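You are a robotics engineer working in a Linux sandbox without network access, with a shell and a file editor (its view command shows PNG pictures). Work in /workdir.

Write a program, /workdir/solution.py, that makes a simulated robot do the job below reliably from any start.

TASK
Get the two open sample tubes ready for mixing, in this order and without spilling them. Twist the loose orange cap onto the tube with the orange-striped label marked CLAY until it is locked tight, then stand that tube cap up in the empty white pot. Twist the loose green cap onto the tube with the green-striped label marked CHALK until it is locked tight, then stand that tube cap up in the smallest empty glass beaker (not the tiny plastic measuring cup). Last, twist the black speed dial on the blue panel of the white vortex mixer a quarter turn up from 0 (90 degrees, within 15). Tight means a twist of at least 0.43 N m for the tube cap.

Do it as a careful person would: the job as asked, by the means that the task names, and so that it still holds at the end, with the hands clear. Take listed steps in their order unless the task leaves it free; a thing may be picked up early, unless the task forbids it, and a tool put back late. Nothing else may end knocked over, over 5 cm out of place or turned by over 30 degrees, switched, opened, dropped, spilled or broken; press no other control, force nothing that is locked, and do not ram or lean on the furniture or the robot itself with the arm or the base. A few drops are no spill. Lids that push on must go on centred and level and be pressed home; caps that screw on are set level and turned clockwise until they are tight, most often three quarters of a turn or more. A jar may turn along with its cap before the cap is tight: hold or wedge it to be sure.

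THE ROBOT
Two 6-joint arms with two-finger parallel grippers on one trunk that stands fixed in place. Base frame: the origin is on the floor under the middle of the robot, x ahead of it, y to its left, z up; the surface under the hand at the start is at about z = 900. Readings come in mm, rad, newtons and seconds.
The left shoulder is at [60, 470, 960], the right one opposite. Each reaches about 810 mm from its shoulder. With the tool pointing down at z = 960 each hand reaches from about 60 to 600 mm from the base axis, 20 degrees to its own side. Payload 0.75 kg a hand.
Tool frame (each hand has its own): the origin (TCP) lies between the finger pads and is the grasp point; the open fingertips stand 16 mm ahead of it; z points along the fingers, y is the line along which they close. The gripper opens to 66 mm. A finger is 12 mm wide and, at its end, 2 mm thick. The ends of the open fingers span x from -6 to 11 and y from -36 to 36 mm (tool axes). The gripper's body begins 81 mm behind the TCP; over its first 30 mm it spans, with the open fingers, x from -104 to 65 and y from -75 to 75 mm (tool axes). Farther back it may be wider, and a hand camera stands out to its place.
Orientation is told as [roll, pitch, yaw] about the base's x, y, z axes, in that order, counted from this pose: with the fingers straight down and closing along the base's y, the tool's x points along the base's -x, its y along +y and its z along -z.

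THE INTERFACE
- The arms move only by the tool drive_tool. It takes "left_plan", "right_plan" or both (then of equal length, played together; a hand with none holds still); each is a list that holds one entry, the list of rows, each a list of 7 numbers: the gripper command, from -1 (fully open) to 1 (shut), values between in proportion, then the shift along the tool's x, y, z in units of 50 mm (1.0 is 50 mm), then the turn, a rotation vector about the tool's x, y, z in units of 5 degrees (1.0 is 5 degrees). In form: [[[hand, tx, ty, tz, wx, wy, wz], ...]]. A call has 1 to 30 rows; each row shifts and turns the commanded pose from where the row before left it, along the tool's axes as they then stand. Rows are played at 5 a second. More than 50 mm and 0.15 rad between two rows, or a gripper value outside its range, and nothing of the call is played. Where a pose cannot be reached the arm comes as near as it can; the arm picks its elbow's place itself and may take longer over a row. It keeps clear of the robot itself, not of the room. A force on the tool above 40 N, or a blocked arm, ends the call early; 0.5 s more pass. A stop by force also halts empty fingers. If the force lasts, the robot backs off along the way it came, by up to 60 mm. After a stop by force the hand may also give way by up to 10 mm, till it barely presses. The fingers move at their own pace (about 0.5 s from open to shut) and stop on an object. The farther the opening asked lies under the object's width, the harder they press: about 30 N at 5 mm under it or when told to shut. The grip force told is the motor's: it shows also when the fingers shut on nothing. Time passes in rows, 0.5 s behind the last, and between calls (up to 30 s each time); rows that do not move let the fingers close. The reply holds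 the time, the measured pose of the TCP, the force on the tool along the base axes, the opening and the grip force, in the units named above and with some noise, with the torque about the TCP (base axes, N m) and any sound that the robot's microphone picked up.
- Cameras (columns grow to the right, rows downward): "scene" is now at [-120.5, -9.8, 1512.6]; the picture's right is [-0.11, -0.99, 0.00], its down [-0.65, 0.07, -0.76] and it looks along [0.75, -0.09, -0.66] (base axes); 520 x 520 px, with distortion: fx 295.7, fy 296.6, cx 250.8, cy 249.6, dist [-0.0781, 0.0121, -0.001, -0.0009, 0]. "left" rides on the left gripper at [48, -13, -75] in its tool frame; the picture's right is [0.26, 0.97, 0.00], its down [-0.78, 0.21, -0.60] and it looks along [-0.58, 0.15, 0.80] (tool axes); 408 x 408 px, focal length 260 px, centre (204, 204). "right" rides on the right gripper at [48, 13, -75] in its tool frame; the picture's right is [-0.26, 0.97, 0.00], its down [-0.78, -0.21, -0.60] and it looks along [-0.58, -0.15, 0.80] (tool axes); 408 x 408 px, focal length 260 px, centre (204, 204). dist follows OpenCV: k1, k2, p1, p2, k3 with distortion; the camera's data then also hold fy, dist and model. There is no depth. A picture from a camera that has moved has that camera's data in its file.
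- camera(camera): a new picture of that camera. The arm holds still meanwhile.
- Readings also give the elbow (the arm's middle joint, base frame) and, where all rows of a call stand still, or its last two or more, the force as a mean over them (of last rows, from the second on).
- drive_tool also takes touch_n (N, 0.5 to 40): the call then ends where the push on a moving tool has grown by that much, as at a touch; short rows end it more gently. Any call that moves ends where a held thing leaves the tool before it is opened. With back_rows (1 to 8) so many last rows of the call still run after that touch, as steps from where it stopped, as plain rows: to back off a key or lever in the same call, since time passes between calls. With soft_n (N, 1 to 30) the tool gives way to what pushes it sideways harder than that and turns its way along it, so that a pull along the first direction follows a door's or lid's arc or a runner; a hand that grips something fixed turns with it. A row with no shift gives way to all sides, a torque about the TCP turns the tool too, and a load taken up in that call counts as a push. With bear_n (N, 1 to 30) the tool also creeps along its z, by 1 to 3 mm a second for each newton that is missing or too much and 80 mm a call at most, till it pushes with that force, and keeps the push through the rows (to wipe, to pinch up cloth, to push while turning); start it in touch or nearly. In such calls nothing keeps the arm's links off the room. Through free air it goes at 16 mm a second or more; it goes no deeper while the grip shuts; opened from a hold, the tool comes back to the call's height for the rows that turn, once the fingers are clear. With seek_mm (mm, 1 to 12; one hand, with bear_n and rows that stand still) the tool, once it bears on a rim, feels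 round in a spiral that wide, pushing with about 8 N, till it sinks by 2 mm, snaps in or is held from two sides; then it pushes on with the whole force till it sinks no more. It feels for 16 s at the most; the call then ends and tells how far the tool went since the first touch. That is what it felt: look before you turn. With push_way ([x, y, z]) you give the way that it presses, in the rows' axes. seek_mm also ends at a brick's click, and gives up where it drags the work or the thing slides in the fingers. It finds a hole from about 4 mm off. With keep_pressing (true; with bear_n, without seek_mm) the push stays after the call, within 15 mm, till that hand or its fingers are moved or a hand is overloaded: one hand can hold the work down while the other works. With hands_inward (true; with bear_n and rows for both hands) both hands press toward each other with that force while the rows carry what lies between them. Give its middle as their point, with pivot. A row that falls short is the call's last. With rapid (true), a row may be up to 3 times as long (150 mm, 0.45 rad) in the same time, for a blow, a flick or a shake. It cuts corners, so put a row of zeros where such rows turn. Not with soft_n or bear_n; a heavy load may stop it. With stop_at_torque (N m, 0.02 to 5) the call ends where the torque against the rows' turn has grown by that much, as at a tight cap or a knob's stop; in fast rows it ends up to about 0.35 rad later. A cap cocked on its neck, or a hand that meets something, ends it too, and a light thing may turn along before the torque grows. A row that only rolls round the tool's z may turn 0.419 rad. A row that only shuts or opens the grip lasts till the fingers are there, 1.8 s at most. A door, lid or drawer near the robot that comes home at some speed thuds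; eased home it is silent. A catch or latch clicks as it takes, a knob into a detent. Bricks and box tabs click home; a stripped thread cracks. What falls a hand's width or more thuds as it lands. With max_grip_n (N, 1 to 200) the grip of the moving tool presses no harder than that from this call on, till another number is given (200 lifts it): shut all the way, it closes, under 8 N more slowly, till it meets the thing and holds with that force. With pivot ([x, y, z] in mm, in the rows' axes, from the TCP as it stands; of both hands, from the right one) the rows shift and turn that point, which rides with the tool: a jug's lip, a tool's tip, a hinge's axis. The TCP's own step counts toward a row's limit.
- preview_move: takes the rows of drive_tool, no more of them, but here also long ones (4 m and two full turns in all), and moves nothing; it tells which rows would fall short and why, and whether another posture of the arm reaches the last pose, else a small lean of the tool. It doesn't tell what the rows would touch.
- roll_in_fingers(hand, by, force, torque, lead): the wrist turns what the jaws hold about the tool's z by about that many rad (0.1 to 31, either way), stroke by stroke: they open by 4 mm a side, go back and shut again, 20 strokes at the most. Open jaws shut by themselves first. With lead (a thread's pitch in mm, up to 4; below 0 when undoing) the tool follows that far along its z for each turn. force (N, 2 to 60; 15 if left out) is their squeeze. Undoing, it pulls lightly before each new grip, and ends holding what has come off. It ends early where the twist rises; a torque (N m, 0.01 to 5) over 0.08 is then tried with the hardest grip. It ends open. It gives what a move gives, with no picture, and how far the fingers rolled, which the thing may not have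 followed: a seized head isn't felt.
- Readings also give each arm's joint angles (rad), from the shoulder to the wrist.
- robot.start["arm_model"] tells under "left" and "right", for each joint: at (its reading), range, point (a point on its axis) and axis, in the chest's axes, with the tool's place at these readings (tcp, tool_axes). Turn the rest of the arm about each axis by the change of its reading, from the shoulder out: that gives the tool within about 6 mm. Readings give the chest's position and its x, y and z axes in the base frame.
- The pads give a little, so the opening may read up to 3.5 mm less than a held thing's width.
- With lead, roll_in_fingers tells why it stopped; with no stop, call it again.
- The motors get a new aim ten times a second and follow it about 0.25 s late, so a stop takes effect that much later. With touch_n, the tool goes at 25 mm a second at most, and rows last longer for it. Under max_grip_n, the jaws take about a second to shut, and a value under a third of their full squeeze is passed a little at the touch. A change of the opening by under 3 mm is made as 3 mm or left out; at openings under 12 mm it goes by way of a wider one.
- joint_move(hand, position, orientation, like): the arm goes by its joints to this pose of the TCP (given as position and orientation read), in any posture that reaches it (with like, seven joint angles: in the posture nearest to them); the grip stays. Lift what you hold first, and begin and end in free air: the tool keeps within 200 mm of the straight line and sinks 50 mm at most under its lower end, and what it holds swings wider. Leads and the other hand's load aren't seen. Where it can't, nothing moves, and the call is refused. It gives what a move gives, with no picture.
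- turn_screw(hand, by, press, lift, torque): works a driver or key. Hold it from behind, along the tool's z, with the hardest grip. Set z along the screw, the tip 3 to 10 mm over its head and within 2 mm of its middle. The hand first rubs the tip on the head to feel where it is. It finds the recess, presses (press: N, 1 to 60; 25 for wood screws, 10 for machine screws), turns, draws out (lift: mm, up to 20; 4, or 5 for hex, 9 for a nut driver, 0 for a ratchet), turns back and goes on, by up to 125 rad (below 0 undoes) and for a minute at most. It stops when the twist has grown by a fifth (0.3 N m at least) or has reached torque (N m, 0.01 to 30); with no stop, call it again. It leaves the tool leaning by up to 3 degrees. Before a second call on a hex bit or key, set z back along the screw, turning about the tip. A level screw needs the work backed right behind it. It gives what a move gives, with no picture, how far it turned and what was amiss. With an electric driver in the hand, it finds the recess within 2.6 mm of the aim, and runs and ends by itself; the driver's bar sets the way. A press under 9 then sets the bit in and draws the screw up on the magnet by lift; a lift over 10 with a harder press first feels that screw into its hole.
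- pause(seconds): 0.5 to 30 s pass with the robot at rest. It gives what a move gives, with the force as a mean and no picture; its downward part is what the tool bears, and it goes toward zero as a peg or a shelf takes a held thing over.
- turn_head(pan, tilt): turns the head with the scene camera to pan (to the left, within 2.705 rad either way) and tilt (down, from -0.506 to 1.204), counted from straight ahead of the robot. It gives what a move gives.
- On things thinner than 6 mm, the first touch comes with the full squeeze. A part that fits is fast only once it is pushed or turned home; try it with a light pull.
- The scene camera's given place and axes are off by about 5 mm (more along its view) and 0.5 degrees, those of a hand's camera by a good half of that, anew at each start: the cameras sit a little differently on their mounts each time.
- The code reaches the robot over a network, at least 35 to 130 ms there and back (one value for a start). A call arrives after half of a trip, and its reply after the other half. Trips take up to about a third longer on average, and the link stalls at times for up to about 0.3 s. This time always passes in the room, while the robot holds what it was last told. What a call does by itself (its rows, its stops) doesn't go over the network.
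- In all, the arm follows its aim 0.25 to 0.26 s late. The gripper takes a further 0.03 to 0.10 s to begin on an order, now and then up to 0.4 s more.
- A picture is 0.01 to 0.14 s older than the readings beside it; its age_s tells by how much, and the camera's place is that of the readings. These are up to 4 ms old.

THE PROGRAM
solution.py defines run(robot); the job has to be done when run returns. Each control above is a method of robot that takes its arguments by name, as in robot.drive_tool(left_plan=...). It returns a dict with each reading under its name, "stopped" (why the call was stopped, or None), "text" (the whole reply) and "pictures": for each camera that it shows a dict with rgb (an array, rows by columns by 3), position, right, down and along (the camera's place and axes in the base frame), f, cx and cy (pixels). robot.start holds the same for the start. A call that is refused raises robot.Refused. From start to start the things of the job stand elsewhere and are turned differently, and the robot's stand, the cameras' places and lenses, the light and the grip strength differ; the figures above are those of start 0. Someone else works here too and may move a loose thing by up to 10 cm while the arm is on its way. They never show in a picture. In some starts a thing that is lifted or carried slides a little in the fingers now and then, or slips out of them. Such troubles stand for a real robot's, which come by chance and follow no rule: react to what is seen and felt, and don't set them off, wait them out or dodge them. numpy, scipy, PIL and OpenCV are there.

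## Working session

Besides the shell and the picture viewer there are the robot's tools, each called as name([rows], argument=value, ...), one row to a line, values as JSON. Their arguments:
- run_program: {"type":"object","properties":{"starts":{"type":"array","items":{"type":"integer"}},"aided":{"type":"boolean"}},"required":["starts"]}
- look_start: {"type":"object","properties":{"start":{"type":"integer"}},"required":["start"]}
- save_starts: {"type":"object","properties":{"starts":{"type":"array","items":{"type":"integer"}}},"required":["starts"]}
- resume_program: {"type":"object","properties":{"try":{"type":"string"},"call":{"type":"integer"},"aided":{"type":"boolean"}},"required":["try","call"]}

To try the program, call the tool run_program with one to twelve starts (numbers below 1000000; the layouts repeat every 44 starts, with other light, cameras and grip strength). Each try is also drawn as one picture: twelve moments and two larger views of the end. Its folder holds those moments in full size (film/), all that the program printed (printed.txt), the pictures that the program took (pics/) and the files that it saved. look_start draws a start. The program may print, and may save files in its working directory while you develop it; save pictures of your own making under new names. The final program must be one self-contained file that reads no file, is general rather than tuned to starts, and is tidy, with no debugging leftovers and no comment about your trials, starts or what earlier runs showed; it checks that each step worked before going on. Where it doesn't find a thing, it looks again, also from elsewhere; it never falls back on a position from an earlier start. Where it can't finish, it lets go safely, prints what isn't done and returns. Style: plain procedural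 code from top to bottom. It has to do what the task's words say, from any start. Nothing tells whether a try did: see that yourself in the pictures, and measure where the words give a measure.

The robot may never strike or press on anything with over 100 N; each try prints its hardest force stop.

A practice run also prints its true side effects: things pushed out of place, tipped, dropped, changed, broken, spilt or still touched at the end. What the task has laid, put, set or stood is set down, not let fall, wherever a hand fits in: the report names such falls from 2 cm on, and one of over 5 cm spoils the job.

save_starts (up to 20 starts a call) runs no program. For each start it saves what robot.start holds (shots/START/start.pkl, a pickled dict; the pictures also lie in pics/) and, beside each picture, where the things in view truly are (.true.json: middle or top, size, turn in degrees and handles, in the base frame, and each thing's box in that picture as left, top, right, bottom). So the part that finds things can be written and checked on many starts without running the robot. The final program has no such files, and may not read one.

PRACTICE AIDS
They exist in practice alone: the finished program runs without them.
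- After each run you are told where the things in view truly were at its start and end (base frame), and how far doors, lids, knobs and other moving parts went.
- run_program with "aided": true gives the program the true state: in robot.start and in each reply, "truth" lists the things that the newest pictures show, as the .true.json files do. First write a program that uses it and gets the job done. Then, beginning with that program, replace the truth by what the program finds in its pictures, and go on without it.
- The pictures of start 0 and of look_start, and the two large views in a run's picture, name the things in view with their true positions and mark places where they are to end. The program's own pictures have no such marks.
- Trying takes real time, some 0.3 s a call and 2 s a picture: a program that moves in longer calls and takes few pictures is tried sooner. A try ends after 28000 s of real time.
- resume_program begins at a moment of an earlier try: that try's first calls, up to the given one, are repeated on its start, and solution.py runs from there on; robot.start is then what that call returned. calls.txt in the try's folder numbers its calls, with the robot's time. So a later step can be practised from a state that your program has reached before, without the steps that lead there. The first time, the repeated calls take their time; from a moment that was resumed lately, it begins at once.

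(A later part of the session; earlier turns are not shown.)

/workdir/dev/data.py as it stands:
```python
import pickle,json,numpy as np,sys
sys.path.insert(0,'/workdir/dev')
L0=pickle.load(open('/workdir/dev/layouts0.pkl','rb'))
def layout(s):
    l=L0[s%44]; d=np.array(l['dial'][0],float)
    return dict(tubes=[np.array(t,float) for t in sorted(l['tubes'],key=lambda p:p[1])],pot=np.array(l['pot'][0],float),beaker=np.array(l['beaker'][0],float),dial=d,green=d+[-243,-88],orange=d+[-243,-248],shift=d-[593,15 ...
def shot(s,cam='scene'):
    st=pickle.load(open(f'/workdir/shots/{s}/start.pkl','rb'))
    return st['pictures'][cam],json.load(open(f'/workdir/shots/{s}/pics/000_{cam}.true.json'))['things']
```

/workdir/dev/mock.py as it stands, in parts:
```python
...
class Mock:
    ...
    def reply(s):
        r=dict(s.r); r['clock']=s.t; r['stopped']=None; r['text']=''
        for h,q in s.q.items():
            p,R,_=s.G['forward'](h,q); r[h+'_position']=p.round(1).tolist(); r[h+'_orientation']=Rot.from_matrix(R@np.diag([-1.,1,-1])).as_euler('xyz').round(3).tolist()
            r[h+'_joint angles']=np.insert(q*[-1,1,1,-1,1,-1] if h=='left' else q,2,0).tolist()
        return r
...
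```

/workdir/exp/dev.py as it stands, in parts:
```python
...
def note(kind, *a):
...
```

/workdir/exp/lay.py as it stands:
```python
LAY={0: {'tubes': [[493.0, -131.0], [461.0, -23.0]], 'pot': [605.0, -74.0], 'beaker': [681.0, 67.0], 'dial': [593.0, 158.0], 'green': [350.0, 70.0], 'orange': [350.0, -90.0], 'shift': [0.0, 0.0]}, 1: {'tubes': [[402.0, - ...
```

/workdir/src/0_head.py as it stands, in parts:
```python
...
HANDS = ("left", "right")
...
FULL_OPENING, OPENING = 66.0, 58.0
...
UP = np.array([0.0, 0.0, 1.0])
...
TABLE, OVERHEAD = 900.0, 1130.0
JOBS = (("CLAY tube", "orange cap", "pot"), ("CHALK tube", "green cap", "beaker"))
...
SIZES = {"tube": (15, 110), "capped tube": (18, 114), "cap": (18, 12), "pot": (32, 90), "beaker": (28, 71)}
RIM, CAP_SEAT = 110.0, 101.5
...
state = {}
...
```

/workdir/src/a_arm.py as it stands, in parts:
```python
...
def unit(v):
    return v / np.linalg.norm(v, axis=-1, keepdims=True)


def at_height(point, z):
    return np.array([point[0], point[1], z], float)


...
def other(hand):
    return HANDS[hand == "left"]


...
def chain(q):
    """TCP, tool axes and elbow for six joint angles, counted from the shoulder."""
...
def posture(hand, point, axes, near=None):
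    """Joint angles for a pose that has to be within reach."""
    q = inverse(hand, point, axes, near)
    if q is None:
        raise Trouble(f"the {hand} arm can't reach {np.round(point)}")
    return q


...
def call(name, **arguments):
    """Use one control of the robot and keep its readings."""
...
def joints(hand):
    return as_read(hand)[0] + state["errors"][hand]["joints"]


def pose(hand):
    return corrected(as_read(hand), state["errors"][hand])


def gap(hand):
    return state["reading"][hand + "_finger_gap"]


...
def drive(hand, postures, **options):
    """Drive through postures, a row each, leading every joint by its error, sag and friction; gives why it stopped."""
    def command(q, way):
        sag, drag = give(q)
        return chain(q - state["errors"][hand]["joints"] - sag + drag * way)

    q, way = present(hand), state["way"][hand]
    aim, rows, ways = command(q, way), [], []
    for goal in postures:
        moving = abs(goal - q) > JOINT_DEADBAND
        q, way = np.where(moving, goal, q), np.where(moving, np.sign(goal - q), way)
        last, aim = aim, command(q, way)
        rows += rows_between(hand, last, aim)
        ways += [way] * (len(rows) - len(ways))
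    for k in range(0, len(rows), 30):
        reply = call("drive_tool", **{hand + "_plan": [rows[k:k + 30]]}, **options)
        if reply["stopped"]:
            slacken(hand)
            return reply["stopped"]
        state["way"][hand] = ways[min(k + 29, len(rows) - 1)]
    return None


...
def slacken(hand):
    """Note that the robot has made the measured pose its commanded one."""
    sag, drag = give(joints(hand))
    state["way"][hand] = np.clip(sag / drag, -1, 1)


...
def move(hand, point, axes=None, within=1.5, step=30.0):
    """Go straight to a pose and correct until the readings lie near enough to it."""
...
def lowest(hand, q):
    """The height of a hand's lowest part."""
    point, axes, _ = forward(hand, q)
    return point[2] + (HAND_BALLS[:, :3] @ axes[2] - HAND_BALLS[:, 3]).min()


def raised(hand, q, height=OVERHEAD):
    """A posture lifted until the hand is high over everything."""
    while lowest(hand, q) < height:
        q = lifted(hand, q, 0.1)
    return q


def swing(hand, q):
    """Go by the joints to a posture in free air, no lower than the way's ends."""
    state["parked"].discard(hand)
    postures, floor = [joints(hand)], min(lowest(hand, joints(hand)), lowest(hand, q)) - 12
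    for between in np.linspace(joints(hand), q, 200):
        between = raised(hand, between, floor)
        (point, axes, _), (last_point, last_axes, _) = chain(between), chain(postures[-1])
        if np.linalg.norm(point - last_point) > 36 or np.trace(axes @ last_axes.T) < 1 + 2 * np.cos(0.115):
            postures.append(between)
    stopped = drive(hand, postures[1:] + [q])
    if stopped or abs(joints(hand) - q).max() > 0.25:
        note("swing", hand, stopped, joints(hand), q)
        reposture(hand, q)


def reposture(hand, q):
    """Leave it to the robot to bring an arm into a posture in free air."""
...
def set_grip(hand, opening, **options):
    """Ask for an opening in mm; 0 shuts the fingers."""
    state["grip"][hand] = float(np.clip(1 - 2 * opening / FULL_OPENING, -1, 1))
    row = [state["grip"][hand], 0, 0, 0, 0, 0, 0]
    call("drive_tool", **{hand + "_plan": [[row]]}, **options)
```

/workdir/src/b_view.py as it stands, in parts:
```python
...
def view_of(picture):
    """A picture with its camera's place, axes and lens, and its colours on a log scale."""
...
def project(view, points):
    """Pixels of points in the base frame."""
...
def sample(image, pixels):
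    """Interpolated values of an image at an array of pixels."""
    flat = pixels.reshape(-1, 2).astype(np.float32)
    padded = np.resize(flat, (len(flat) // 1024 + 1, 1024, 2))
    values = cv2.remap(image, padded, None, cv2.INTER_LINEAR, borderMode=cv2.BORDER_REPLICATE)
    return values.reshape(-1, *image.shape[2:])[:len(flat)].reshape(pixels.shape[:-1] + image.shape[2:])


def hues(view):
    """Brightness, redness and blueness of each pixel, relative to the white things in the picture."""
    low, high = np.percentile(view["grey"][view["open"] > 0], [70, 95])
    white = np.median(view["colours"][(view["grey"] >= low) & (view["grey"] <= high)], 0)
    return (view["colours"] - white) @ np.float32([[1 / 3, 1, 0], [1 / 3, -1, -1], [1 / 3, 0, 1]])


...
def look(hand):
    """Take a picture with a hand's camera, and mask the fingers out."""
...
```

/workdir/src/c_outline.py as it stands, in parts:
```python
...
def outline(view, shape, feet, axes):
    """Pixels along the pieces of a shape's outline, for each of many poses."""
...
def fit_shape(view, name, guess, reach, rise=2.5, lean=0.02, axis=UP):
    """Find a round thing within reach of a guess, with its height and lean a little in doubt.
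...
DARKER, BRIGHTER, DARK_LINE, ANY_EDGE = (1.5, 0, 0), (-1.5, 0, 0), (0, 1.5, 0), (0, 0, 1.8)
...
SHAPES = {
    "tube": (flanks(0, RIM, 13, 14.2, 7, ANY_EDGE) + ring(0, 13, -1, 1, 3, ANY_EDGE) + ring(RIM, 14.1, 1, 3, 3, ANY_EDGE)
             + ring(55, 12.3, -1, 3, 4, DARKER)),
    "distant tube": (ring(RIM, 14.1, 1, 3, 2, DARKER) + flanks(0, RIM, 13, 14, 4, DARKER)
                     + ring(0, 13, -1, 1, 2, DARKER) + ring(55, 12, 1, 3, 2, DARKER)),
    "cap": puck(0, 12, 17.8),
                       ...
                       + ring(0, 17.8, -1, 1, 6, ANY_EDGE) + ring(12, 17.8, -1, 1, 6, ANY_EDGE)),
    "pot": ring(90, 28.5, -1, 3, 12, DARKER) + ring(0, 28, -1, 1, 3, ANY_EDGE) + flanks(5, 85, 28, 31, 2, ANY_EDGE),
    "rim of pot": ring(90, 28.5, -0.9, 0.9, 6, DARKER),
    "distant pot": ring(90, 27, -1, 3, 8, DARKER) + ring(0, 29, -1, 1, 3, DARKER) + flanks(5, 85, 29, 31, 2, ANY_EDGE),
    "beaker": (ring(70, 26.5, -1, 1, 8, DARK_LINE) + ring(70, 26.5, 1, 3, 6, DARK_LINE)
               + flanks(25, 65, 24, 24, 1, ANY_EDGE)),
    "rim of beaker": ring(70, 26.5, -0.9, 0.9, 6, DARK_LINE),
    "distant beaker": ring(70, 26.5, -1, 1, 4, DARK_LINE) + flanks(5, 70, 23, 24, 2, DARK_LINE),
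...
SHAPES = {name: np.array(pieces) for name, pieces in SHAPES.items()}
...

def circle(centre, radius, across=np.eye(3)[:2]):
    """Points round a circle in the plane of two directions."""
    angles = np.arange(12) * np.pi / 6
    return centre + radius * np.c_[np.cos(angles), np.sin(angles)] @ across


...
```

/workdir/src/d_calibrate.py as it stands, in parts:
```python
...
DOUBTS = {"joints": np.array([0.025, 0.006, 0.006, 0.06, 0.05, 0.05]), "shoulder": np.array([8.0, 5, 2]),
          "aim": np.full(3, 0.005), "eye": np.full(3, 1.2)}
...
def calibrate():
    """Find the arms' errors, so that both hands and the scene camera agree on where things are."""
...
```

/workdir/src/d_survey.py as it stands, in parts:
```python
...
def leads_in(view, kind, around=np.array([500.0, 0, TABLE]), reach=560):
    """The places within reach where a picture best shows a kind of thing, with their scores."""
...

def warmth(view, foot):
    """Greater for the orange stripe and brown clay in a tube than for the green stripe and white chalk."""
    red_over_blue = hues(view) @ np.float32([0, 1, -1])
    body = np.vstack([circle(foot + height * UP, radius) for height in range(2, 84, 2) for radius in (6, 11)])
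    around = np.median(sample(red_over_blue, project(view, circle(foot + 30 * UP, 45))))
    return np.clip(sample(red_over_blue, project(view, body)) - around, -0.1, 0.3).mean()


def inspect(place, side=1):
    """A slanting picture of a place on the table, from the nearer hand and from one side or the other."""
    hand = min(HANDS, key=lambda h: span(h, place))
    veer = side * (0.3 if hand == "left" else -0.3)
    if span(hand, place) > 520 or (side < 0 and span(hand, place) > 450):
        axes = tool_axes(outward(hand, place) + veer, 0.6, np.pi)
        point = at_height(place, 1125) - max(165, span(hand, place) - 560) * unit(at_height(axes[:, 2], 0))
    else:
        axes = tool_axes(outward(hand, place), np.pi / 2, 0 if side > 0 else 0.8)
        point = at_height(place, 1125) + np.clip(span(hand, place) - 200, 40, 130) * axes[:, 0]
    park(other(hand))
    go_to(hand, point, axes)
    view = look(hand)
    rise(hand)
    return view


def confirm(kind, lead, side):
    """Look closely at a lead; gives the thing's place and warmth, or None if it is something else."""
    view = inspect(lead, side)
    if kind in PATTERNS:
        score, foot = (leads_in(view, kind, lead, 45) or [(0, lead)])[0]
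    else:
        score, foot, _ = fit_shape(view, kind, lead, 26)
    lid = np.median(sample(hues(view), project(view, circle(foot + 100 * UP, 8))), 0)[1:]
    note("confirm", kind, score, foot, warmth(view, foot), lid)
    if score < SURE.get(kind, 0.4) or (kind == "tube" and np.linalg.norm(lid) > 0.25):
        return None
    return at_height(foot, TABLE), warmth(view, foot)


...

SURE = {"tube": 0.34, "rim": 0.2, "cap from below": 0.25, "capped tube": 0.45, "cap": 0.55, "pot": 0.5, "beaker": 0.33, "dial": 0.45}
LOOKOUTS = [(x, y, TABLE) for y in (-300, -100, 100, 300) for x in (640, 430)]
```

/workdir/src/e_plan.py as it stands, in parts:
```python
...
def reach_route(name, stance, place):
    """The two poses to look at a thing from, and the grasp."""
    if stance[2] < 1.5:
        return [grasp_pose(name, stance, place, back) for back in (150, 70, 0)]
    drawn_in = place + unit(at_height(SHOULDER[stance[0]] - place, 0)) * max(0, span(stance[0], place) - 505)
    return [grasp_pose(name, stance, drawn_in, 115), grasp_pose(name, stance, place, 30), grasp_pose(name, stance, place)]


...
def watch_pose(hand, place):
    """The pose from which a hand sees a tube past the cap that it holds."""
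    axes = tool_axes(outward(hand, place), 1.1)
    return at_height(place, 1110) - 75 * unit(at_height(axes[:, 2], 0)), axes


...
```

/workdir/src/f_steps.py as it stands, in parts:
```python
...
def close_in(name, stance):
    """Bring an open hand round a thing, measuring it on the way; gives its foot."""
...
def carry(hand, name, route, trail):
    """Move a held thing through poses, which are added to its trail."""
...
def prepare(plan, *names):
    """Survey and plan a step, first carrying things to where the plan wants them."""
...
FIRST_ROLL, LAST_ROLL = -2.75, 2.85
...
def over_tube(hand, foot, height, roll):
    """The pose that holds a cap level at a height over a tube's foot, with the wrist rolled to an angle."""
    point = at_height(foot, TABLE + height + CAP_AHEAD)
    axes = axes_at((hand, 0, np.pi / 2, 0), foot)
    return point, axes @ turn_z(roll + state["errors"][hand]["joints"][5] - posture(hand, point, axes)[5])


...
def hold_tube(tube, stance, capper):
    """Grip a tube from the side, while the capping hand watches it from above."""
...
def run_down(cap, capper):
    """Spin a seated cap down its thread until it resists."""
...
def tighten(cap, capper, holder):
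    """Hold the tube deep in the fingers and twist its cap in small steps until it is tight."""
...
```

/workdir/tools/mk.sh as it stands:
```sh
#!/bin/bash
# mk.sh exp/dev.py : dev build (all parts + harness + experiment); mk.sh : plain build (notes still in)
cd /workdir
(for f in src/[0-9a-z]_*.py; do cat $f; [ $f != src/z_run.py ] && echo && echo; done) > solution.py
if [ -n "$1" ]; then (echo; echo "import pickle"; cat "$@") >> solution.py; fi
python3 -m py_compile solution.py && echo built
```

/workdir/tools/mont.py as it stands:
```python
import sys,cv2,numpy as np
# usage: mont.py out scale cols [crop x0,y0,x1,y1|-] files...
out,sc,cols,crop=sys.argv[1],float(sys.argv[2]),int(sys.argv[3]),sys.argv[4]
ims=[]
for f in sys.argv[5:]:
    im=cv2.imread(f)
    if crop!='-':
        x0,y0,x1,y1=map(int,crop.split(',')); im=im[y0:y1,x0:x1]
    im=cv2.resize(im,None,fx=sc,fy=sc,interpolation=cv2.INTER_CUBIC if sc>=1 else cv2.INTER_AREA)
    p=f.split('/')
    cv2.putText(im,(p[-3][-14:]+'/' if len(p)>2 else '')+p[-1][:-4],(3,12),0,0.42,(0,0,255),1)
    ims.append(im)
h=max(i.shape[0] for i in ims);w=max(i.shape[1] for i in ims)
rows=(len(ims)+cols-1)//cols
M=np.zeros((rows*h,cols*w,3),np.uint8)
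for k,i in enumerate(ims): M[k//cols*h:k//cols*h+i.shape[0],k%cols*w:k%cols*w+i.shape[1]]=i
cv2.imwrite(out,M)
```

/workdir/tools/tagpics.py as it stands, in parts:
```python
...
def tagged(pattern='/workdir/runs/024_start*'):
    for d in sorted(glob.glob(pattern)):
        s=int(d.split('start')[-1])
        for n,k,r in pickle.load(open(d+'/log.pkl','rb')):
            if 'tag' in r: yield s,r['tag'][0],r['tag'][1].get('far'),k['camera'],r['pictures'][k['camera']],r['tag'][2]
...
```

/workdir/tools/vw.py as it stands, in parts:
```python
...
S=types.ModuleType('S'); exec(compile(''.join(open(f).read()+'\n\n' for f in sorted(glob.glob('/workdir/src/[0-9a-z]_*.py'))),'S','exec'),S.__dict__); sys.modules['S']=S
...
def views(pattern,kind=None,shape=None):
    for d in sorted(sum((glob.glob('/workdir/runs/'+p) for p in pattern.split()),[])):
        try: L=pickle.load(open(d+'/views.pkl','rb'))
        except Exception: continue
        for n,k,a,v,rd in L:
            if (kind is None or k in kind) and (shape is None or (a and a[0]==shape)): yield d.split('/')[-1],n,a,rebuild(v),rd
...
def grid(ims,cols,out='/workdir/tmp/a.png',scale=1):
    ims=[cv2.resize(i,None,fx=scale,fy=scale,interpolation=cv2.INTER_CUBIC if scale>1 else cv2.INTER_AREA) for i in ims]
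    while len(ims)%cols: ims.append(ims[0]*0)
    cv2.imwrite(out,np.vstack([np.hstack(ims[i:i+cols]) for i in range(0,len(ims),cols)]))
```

```bash
cd /workdir; cat tools/tagpics.py | head -20; cat > tools/vessel.py <<'E'
import sys; sys.path.insert(0,'/workdir/tools')
from vw import *
from tagpics import tagged
from data import layout
from multiprocessing import Pool
kind=sys.argv[1]
ALL=list(tagged()); D=[]
for r in pickle.load(open(f'/workdir/tmp/fit_{kind}.pkl','rb')):
    s,name,far,cam,p,rd=ALL[r[-1]]
    D.append(('%d/%d'%(s,far),S.view_of(p),np.r_[layout(s)[kind],900.],32,8,.06))
for d,n,a,v,rd in views('033_*',('measure',),kind):
    if np.linalg.norm(a[2][:2]-layout(int(d[-4:]))[kind])<30: D.append((d[-4:]+'#%d'%n,v,S.at_height(a[2],900),18,1.5,.02))
ring,flanks,DK,BR,LN,AE=S.ring,S.flanks,S.DARKER,S.BRIGHTER,S.DARK_LINE,S.ANY_EDGE
exec(open(sys.argv[2]).read())
for k,v in C.items(): S.SHAPES[k]=np.array(v)
def one(x):
    k,i=x; nm,v,T,reach,rise,lean=D[i]
    sc,f,ax=S.fit_shape(v,k,T,reach,rise=rise,lean=lean)
    rng=np.random.default_rng(i); fs=[]
    for j in range(2):
        for _ in range(50):
            g=T+np.r_[rng.uniform(-170,170,2),0]; px=S.project(v,g+40*S.UP)
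            if np.linalg.norm(g-T)>75 and px.min()>40 and px.max()<368: break
        fs.append(S.fit_shape(v,k,g,26)[0])
    return sc,f-T,fs
for k in C:
    R=Pool(2).map(one,[(k,i) for i in range(len(D))])
    sc=np.array([r[0] for r in R]); fs=np.sort(np.ravel([r[2] for r in R]))
    np.set_printoptions(precision=2)
    print(k,'mean %.2f'%sc.mean(),'low',[(D[i][0],round(sc[i],2)) for i in np.argsort(sc)[:6]],'false',fs[-6:],'z033',np.array([r[1][2] for r,d in zip(R,D) if '#' in d[0]]),flush=True)
E
cat > tmp/c.py <<'E'
C={'old':S.SHAPES['beaker'],
 'a':ring(70,26.5,-1,1,8,LN)+ring(70,26.5,1,1.4,1,LN)+ring(70,26.5,2.6,3,1,LN)+flanks(25,65,24,24,1,AE),
 'b':ring(70,26.3,-1,1,10,LN)+ring(70,26.5,1,1.3,1,LN)+ring(70,26.5,2.7,3,1,LN),
 'c':ring(70,26.3,-1,1,10,LN)+ring(70,26.5,1,1.3,1,LN)+ring(70,26.5,2.7,3,1,LN)+ring(70,26.5,1.3,2.7,3,AE),
 'd':ring(70,26.3,-1,1,10,LN)+ring(70,26.5,1,1.3,1,LN)+ring(70,26.5,2.7,3,1,LN)+ring(70,26.5,1.3,2.7,3,AE)+flanks(25,62,24,24,1,AE),
}
E
time OMP_NUM_THREADS=1 OPENBLAS_NUM_THREADS=1 python3 tools/vessel.py beaker tmp/c.py
```

```text
import sys,pickle,glob,cv2,numpy as np
def tagged(pattern='/workdir/runs/024_start*'):
    for d in sorted(glob.glob(pattern)):
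        s=int(d.split('start')[-1])
        for n,k,r in pickle.load(open(d+'/log.pkl','rb')):
            if 'tag' in r: yield s,r['tag'][0],r['tag'][1].get('far'),k['camera'],r['pictures'][k['camera']],r['tag'][2]
def grid(ims,cols,out='/workdir/tmp/a.png'):
    ims=list(ims)
    while len(ims)%cols: ims.append(ims[0]*0)
    cv2.imwrite(out,np.vstack([np.hstack(ims[i:i+cols]) for i in range(0,len(ims),cols)]))
if __name__=='__main__':
    ims=[]
    for s,name,far,cam,p,rd in tagged():
        if eval(sys.argv[1]):
            im=p['rgb'][...,::-1].copy(); cv2.putText(im,f'{s} {name} {far} {cam}',(3,14),0,.5,(0,0,255),1); ims.append(im)
    grid(ims[:int(sys.argv[3])],int(sys.argv[2]))
old mean 0.46 low [('1004#40', np.float64(0.3)), ('15/2', np.float64(0.32)), ('1003#39', np.float64(0.34)), ('35/2', np.float64(0.34)), ('1002#39', np.float64(0.37)), ('43/2', np.float64(0.38))] false [0.2  0.27 0.31 0.32 0.37 0.42] z033 [-0.69  0.37  1.2   0.54 -0.47  0.02]
a mean 0.50 low [('1004#40', np.float64(0.3)), ('43/1', np.float64(0.38)), ('15/2', np.float64(0.41)), ('43/2', np.float64(0.42)), ('30/2', np.float64(0.42)), ('1003#39', np.float64(0.42))] false [0.29 0.3  0.36 0.37 0.42 0.51] z033 [-0.64 -0.58 -0.21 -0.14 -0.91 -0.77]
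b mean 0.60 low [('2/0', np.float64(0.47)), ('1004#40', np.float64(0.47)), ('43/0', np.float64(0.47)), ('13/0', np.float64(0.51)), ('1003#108', np.float64(0.52)), ('43/1', np.float64(0.53))] false [0.39 0.42 0.46 0.51 0.52 0.52] z033 [-1.12 -1.01 -0.37 -0.33 -0.51 -0.99]
c mean 0.59 low [('1004#40', np.float64(0.42)), ('1002#39', np.float64(0.45)), ('15/2', np.float64(0.47)), ('43/2', np.float64(0.47)), ('35/2', np.float64(0.47)), ('6/2', np.float64(0.52))] false [0.39 0.4  0.53 0.56 0.56 0.57] z033 [-0.99 -0.98 -0.24 -0.58  1.77 -1.02]
d mean 0.54 low [('1004#40', np.float64(0.38)), ('35/2', np.float64(0.41)), ('15/2', np.float64(0.42)), ('43/2', np.float64(0.44)), ('6/2', np.float64(0.44)), ('43/1', np.float64(0.44))] false [0.34 0.43 0.45 0.46 0.47 0.49] z033 [-0.82 -0.55  0.24 -0.54  1.76 -0.91]
real	2m41.593s
user	4m54.955s
sys	0m3.005s
```

```bash
cd /workdir; cat > tmp/z.py <<'E'
import sys; sys.argv=['x','beaker','tmp/c.py']
src=open('/workdir/tools/vessel.py').read().split('def one')[0]
exec(src)
def mouth(v,f):
    h=S.sample(S.hues(v),S.project(v,np.vstack([S.circle(f+70*S.UP,r) for r in (5,11,17)]+[S.circle(f+35*S.UP,r) for r in (5,11)])))
    return np.percentile(h[:,0],25),np.percentile(np.linalg.norm(h[:,1:],axis=1),75)
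def one(i):
    nm,v,T,reach,rise,lean=D[i]; out=[]
    sc,f,ax=S.fit_shape(v,'c',T,reach,rise=rise,lean=lean); out.append((1,nm,sc,mouth(v,f),f))
    rng=np.random.default_rng(i)
    for j in range(4):
        for _ in range(50):
            g=T+np.r_[rng.uniform(-200,200,2),0]; px=S.project(v,g+40*S.UP)
            if np.linalg.norm(g-T)>75 and px.min()>40 and px.max()<368: break
        else: continue
        sc,f,ax=S.fit_shape(v,'c',g,26); out.append((0,nm,sc,mouth(v,f),f))
    return [o+(i,) for o in out]
R=sum(Pool(2).map(one,range(len(D))),[])
np.set_printoptions(precision=2)
print('true mouth',np.array([r[3] for r in R if r[0]]).min(0),np.array([r[3] for r in R if r[0]]).max(0))
ims=[]
for r in sorted([r for r in R if not r[0]],key=lambda r:-r[2])[:16]:
    v=D[r[-1]][1]; im=np.clip(np.exp(v['colours'])-12,0,255).astype(np.uint8)[...,::-1].copy()
    for p in S.outline(v,S.SHAPES['c'],r[4][None],S.UP[None]).reshape(-1,2)[::3]:
        if 0<=p.min() and p.max()<407: im[int(p[1]),int(p[0])]=(0,0,255)
    c=S.project(v,r[4]+55*S.UP).astype(int); im=cv2.resize(np.pad(im,((200,200),(200,200),(0,0)))[c[1]+140:c[1]+260,c[0]+140:c[0]+260],(190,190))
    cv2.putText(im,'%s %.2f %.2f %.2f'%(r[1],r[2],*r[3]),(2,12),0,.42,(0,0,255),1); ims.append(im)
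grid(ims,8)
E
time OMP_NUM_THREADS=1 OPENBLAS_NUM_THREADS=1 python3 tmp/z.py
```

```text
true mouth [-0.25  0.01] [-0.14  0.02]
real	0m50.723s
user	1m30.458s
sys	0m1.812s
```

View /workdir/tmp/a.png

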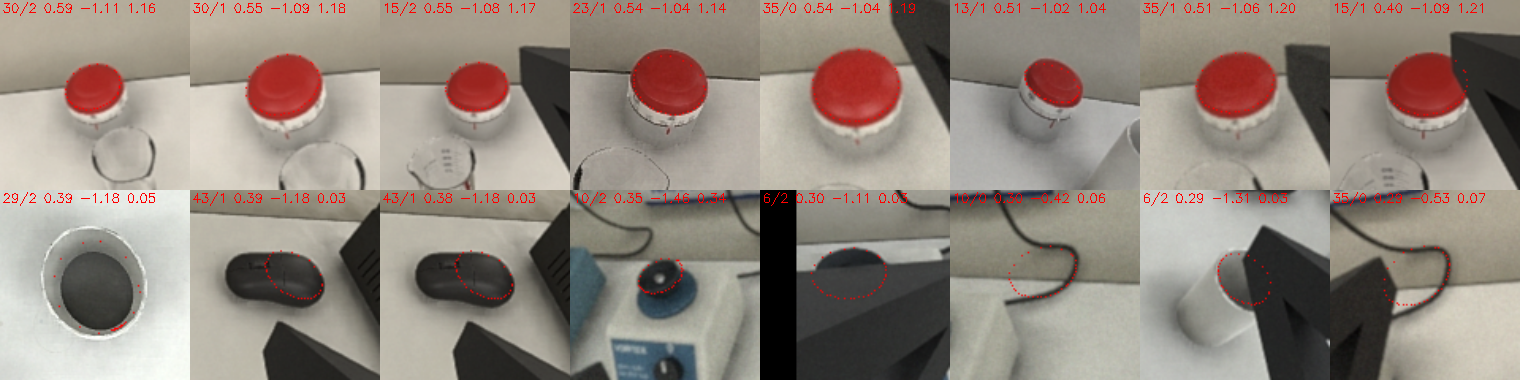

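```bash
cd /workdir; cat > tmp/c.py <<'E'
C={'a':ring(90,29.1,-1,3,12,DK)+ring(0,28,-1,1,3,AE)+flanks(5,85,28,31,2,AE),
 'b':ring(90,29.5,-1,3,12,(1.1,-0.9,0))+ring(0,28,-1,1,2,AE),
 'c':ring(90,29.5,-1,3,12,(1.1,-0.9,0)),
}
E
time OMP_NUM_THREADS=1 OPENBLAS_NUM_THREADS=1 python3 tools/vessel.py pot tmp/c.py | sed 's/np.float64//g'
```

```text
a mean 0.84 low [('1001#59', (0.67)), ('35/2', (0.74)), ('10/2', (0.74)), ('43/2', (0.75)), ('1002#58', (0.75)), ('1004#36', (0.76))] false [0.27 0.28 0.29 0.3  0.32 0.35] z033 [1.43 2.   2.01 1.49 2.02 1.83 1.38 1.49 1.28 2.09]
b mean 0.81 low [('1001#59', (0.68)), ('43/2', (0.7)), ('35/2', (0.72)), ('10/2', (0.73)), ('1003#36', (0.75)), ('39/2', (0.76))] false [0.3  0.31 0.31 0.32 0.36 0.37] z033 [ 0.92  2.06  2.32 -0.45  1.87  1.99  0.25  1.    1.02  1.95]
c mean 0.85 low [('1001#59', (0.66)), ('1003#84', (0.76)), ('43/2', (0.76)), ('1002#58', (0.77)), ('35/0', (0.8)), ('15/0', (0.81))] false [0.38 0.39 0.39 0.39 0.46 0.46] z033 [1.11 1.78 2.33 0.53 1.6  2.48 0.37 0.63 1.15 1.7 ]
real	1m47.887s
user	3m15.122s
sys	0m1.686s
```

```bash
cd /workdir; grep -h -A1 -E " (entered|down)" runs/033_start100[12]/dbg.txt | grep -v "stops so far" | grep -B3 "measure.* cap " | head; python3 tools/mont.py tmp/a.png 0.9 4 - runs/033_start1001/dbg/$(grep -A8 " entered" runs/033_start1001/dbg.txt | grep -o "measure#[0-9]* cap " | head -1 | tr -dc 0-9).png runs/033_start1003/dbg/{88,89,113}.png runs/033_start1003/dbg/{53,54,58,80}.png
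```

```text
--
162/318 entered [0.2,1.1,-32.4]
166/323 down [-0.514,0.427,-0.575]
169/326 measure#64 cap  0.50 [525.1,-38.6,1007.4] [0.137,0.082,0.987] [528.3,-37.2,1005.5]
--
147/280 entered [-0.4,0.7,-31.1]
152/285 down [0.1,1.,-1.7]
155/287 measure#63 cap  0.58 [637.7,-146.8,1000.2] [-0.064,-0.018,0.998] [635.6,-149.1,1005.5]
```

View /workdir/tmp/a.png

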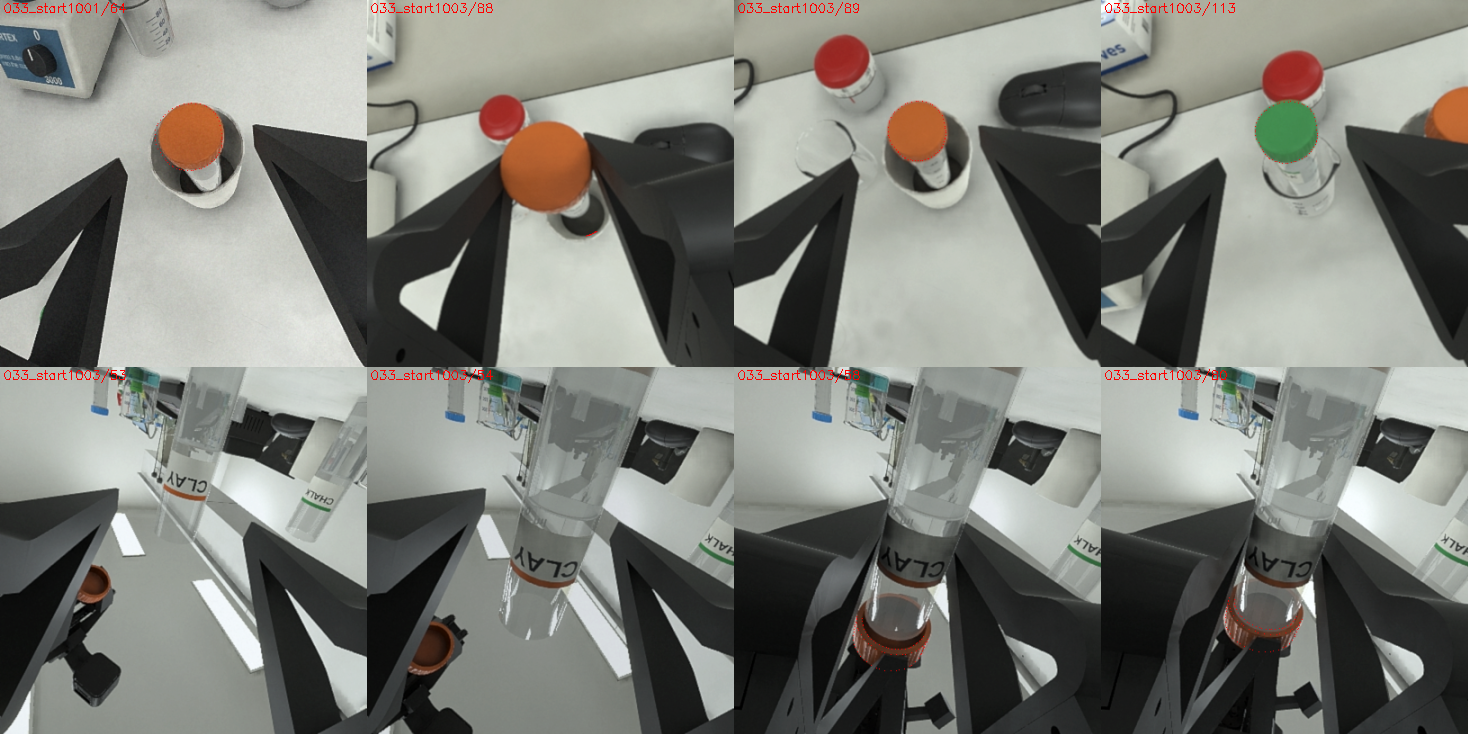

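```bash
cd /workdir; python3 - <<'E'
import re
def sub(f,a,b):
    s=open(f).read(); assert s.count(a)==1,(f,a,s.count(a)); open(f,'w').write(s.replace(a,b))
sub('src/a_arm.py','''        if reply["stopped"]:
            slacken(hand)
            return reply["stopped"]
        state["way"]''','''        if reply["stopped"] or "out of reach" in reply["text"]:
            slacken(hand)
            return reply["stopped"] or "out of reach"
        state["way"]''')
sub('src/a_arm.py','''    postures, floor = [joints(hand)], min(lowest(hand, joints(hand)), lowest(hand, q)) - 12
    for between in np.linspace(joints(hand), q, 200):
        between = raised(hand, between, floor)
        (point, axes, _), (last_point, last_axes, _) = chain(between), chain(postures[-1])
        if np.linalg.norm(point - last_point) > 36 or np.trace(axes @ last_axes.T) < 1 + 2 * np.cos(0.115):
            postures.append(between)
    stopped = drive(hand, postures[1:] + [q])
    if stopped or abs(joints(hand) - q).max() > 0.25:
        note("swing", hand, stopped, joints(hand), q)
        reposture(hand, q)
''','''    floor = min(lowest(hand, joints(hand)), lowest(hand, q)) - 12
    # The rows may end early where the wrist passes through straight.
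    for _ in range(3):
        postures = [joints(hand)]
        for between in np.linspace(joints(hand), q, 200):
            between = raised(hand, between, floor)
            (point, axes, _), (last_point, last_axes, _) = chain(between), chain(postures[-1])
            if np.linalg.norm(point - last_point) > 36 or np.trace(axes @ last_axes.T) < 1 + 2 * np.cos(0.115):
                postures.append(between)
        stopped = drive(hand, postures[1:] + [q])
        if not stopped and abs(joints(hand) - q).max() < 0.25:
            return
        note("swing", hand, stopped, joints(hand), q)
    reposture(hand, q)
''')
sub('src/c_outline.py','"pot": ring(90, 28.5, -1, 3, 12, DARKER)','"pot": ring(90, 29.3, -1, 3, 12, DARKER)')
sub('src/c_outline.py','"rim of pot": ring(90, 28.5,','"rim of pot": ring(90, 29.3,')
sub('src/c_outline.py','''    "beaker": (ring(70, 26.5, -1, 1, 8, DARK_LINE) + ring(70, 26.5, 1, 3, 6, DARK_LINE)
               + flanks(25, 65, 24, 24, 1, ANY_EDGE)),
    "rim of beaker": ring(70, 26.5,''','''    "beaker": (ring(70, 26.2, -1, 1, 10, DARK_LINE) + ring(70, 26.4, 1, 1.3, 1, DARK_LINE)
               + ring(70, 26.4, 1.3, 2.7, 3, ANY_EDGE) + ring(70, 26.4, 2.7, 3, 1, DARK_LINE)),
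    "rim of beaker": ring(70, 26.2,''')
s=open('src/d_survey.py').read()
a=s.index('def warmth'); b=s.index('def inspect')
s=s[:a]+'''def warmth(view, foot):
    """Above 0 for the orange stripe and brown clay in a tube, below 0 for the green stripe and white chalk."""
    redness = cv2.GaussianBlur(hues(view)[..., 1], (0, 0), 0.9)
    around = np.median(sample(redness, project(view, circle(foot + 10 * UP, 28))))
    label = np.vstack([circle(foot + height * UP, 13.7, count=48) for height in range(40, 80, 2)])
    bottom = np.vstack([circle(foot + height * UP, radius) for height in (3, 8, 13) for radius in (3, 6, 9)])
    label, bottom = (sample(redness, project(view, points)) - around for points in (label, bottom))
    return np.clip(label.max() + label.min(), -0.1, 0.1) + np.clip(2.5 * np.median(bottom), -0.05, 0.1)


def lidded(view, kind, foot):
    """Whether a tube or beaker has something coloured or dark in place of an open mouth."""
    brightness, *tint = np.median(sample(hues(view), project(view, circle(foot + (SIZES[kind][1] - 8) * UP, 8))), 0)
    return np.linalg.norm(tint) > 0.25 or (kind == "beaker" and brightness < -0.6)


'''+s[b:]
s=s.replace('''    lid = np.median(sample(hues(view), project(view, circle(foot + 100 * UP, 8))), 0)[1:]
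    note("confirm", kind, score, foot, warmth(view, foot), lid)
    if score < SURE.get(kind, 0.4) or (kind == "tube" and np.linalg.norm(lid) > 0.25):
''','''    note("confirm", kind, score, foot, warmth(view, foot))
    if score < SURE.get(kind, 0.4) or (kind in ("tube", "beaker") and lidded(view, kind, foot)):
''').replace('"beaker": 0.33,','"beaker": 0.34,')
open('src/d_survey.py','w').write(s)
sub('src/c_outline.py','''def circle(centre, radius, across=np.eye(3)[:2]):
    """Points round a circle in the plane of two directions."""
    angles = np.arange(12) * np.pi / 6''','''def circle(centre, radius, across=np.eye(3)[:2], count=12):
    """Points round a circle in the plane of two directions."""
    angles = np.arange(count) * 2 * np.pi / count''')
E
cat > tmp/z.py <<'E'
import sys; sys.path.insert(0,'/workdir/tools')
from vw import *
from data import layout
S.state.update(edge=200)
last=None
for d,n,a,v,rd in views('033_*',('measure',),'tube'):
    if d!=last: print('\n',d,end=' '); last=d
    print('#%d %.2f%s'%(n,S.warmth(v,a[2]),'L' if S.lidded(v,'tube',a[2]) else ''),end=' ')
print()
for d,n,a,v,rd in views('033_*',('measure',),'cap'):
    if a[2][2]>980: print(d,n,[[(round(float(s),2),np.round(f-a[4])[:2]) for s,f in S.leads_in(v,k,S.at_height(a[4],900),20)[:1]] for k in ('CLAY tube','CHALK tube')])
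E
OMP_NUM_THREADS=1 python3 tmp/z.py
```

```text
 033_start1001 #37 0.16 #38 -0.11 #41 0.11 #42 0.07 #46 0.17 #47 0.18 
 033_start1002 #37 -0.08 #38 0.16 #43 0.17 #44 0.18 #65 -0.04 #66 -0.14 #70 -0.06 #71 -0.05 #91 -0.05 #92 -0.07 #109 -0.06 #113 -0.08 #114 -0.06 #134 -0.06 #135 -0.04 #155 -0.06 #156 -0.06 
 033_start1003 #37 0.12 #38 -0.11 #41 0.03 #42 0.02 #46 0.14 #51 0.16 #52 0.16 #72 0.15 #73 0.14 #91 -0.06 #92 -0.12 #96 -0.12 #97 -0.11 
 033_start1004 #37 0.10 #38 -0.11L #39 -0.11 #46 -0.12 #47 -0.12 #51 -0.13 #52 -0.11 
033_start1001 64 [[(0.9, array([-4., -2.]))], []]
033_start1002 63 [[(0.86, array([-4.,  0.]))], []]
033_start1003 89 [[(0.9, array([8., 0.]))], []]
033_start1003 113 [[], [(0.85, array([ 0., -5.]))]]
```

```bash
cd /workdir; cat > exp/e9.py <<'E'
def begin(robot):
    state.update(robot=robot, reading=robot.start, places={}, looks={}, capped=set(), done=set(), parked=set(),
                 grip=dict.fromkeys(HANDS, -1.0), way={hand: np.zeros(6) for hand in HANDS},
                 errors={hand: {kind: 0 * doubt for kind, doubt in DOUBTS.items()} for hand in HANDS})
    call("turn_head", pan=0, tilt=0.75)
    for hand in HANDS: set_grip(hand, OPENING)
    calibrate()
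    L = LAY[int(os.getcwd().split('start')[-1]) % 44]
    off = (state['places']['orange cap'][:2] - L['orange'] + state['places']['green cap'][:2] - L['green']) / 2
    for n, p in zip(('CLAY tube', 'CHALK tube', 'pot', 'beaker', 'dial'), L['tubes'] + [L['pot'], L['beaker'], L['dial']]):
        state['places'][n] = np.r_[p + off, TABLE]
    note('off', off)
def _run(robot):
    begin(robot)
    tube, cap = JOBS[0][:2]
    hold, fetch = prepare(plan_capping, tube, cap)
    holder, capper, foot = hold[0], other(hold[0]), state["places"][tube]
    cap_foot = close_in(cap, fetch)
    grip(capper, cap)
    ahead = pose(capper)[0][2] - TABLE
    note('ahead', ahead)
    carry(capper, cap, [reach_route(cap, fetch, cap_foot + 15 * UP)[0]], [])
    swing(capper, posture(capper, *watch_pose(capper, foot)))
    foot = hold_tube(tube, hold, capper)
    swing(capper, posture(capper, *over_tube(capper, foot, RIM + 45, FIRST_ROLL)))
    axes = over_tube(capper, foot, RIM, FIRST_ROLL)[1]
    contact = TABLE + RIM + ahead
    move(capper, at_height(foot, contact + 12), axes, within=2)
    s, f, ax = fit_shape(look(holder), 'rim', at_height(foot, TABLE), 4, rise=0.3)
    rim = f + RIM * ax
    d = unit(at_height(pose(holder)[1][:, 2], 0)); e = np.cross(UP, d); B = np.array([d, e, UP])
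    note('rimoff', B @ (rim - foot - RIM * UP))
    for k, (a, b) in enumerate(((0, 0), (2, 0), (0, 2), (-2, 0), (0, -2.5), (2.5, 2.5), (0, 0))):
        for j in range(2 if k == 0 else 1):
            p = pose(capper)[0]
            s, place, _ = fit_shape(look(holder), 'cap from below', p - ahead * UP, 6, rise=0.3)
            note('offset', B @ (place - rim), B @ (p - place))
            move(capper, at_height(p + rim - place + a * d + b * e, contact + 4), axes, within=0.7)
        p = pose(capper)[0]; aim = at_height(p, contact); t0 = state['reading']['clock']
        r = call('drive_tool', **{capper + '_plan': [[[1.0, 0, 0, 0, 0, 0, 0]] * 3]}, bear_n=(6, 8)[k % 2], seek_mm=4)
        slacken(capper)
        note('SEEK', (a, b), 'went', B @ (pose(capper)[0] - aim), 't', r['clock'] - t0, gap(capper), gap(holder), np.array(r[capper + '_ft_force']))
        with open('dbg.txt', 'a') as fh: fh.write('%d/0 TEXT %s\n' % (state['robot'].count, ' | '.join(l for l in r['text'].split('\n') if not l.startswith(('left', 'right', 'chest', 'head', 'clock')) or 'hand' in l)))
        s, place, _ = fit_shape(look(holder), 'cap from below', pose(capper)[0] - ahead * UP, 4, rise=1.5)
        note('after', B @ (place - rim), B @ (pose(capper)[0] - place))
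        if k < 6:
            move(capper, at_height(pose(capper)[0], contact + 6), axes, within=1.5, step=5)
            s, f, ax = fit_shape(look(holder), 'rim', at_height(foot, TABLE), 4, rise=0.3)
            note('rimoff', B @ (f + RIM * ax - foot - RIM * UP)); rim = f + RIM * ax
    state['capped'].add(tube)
    run_down(cap, capper)
    tighten(cap, capper, holder)
    set_grip(capper, OPENING)
    move(capper, pose(capper)[0] + 40 * UP, within=8)
    set_grip(holder, OPENING)
E
tools/mk.sh exp/dev.py exp/lay.py exp/e9.py; python3 -c "print([(s,s%44) for s in (1013,1019,1025,1031,1037,1041,1042,1052)])"
```

```text
built
[(1013, 1), (1019, 7), (1025, 13), (1031, 19), (1037, 25), (1041, 29), (1042, 30), (1052, 40)]
```

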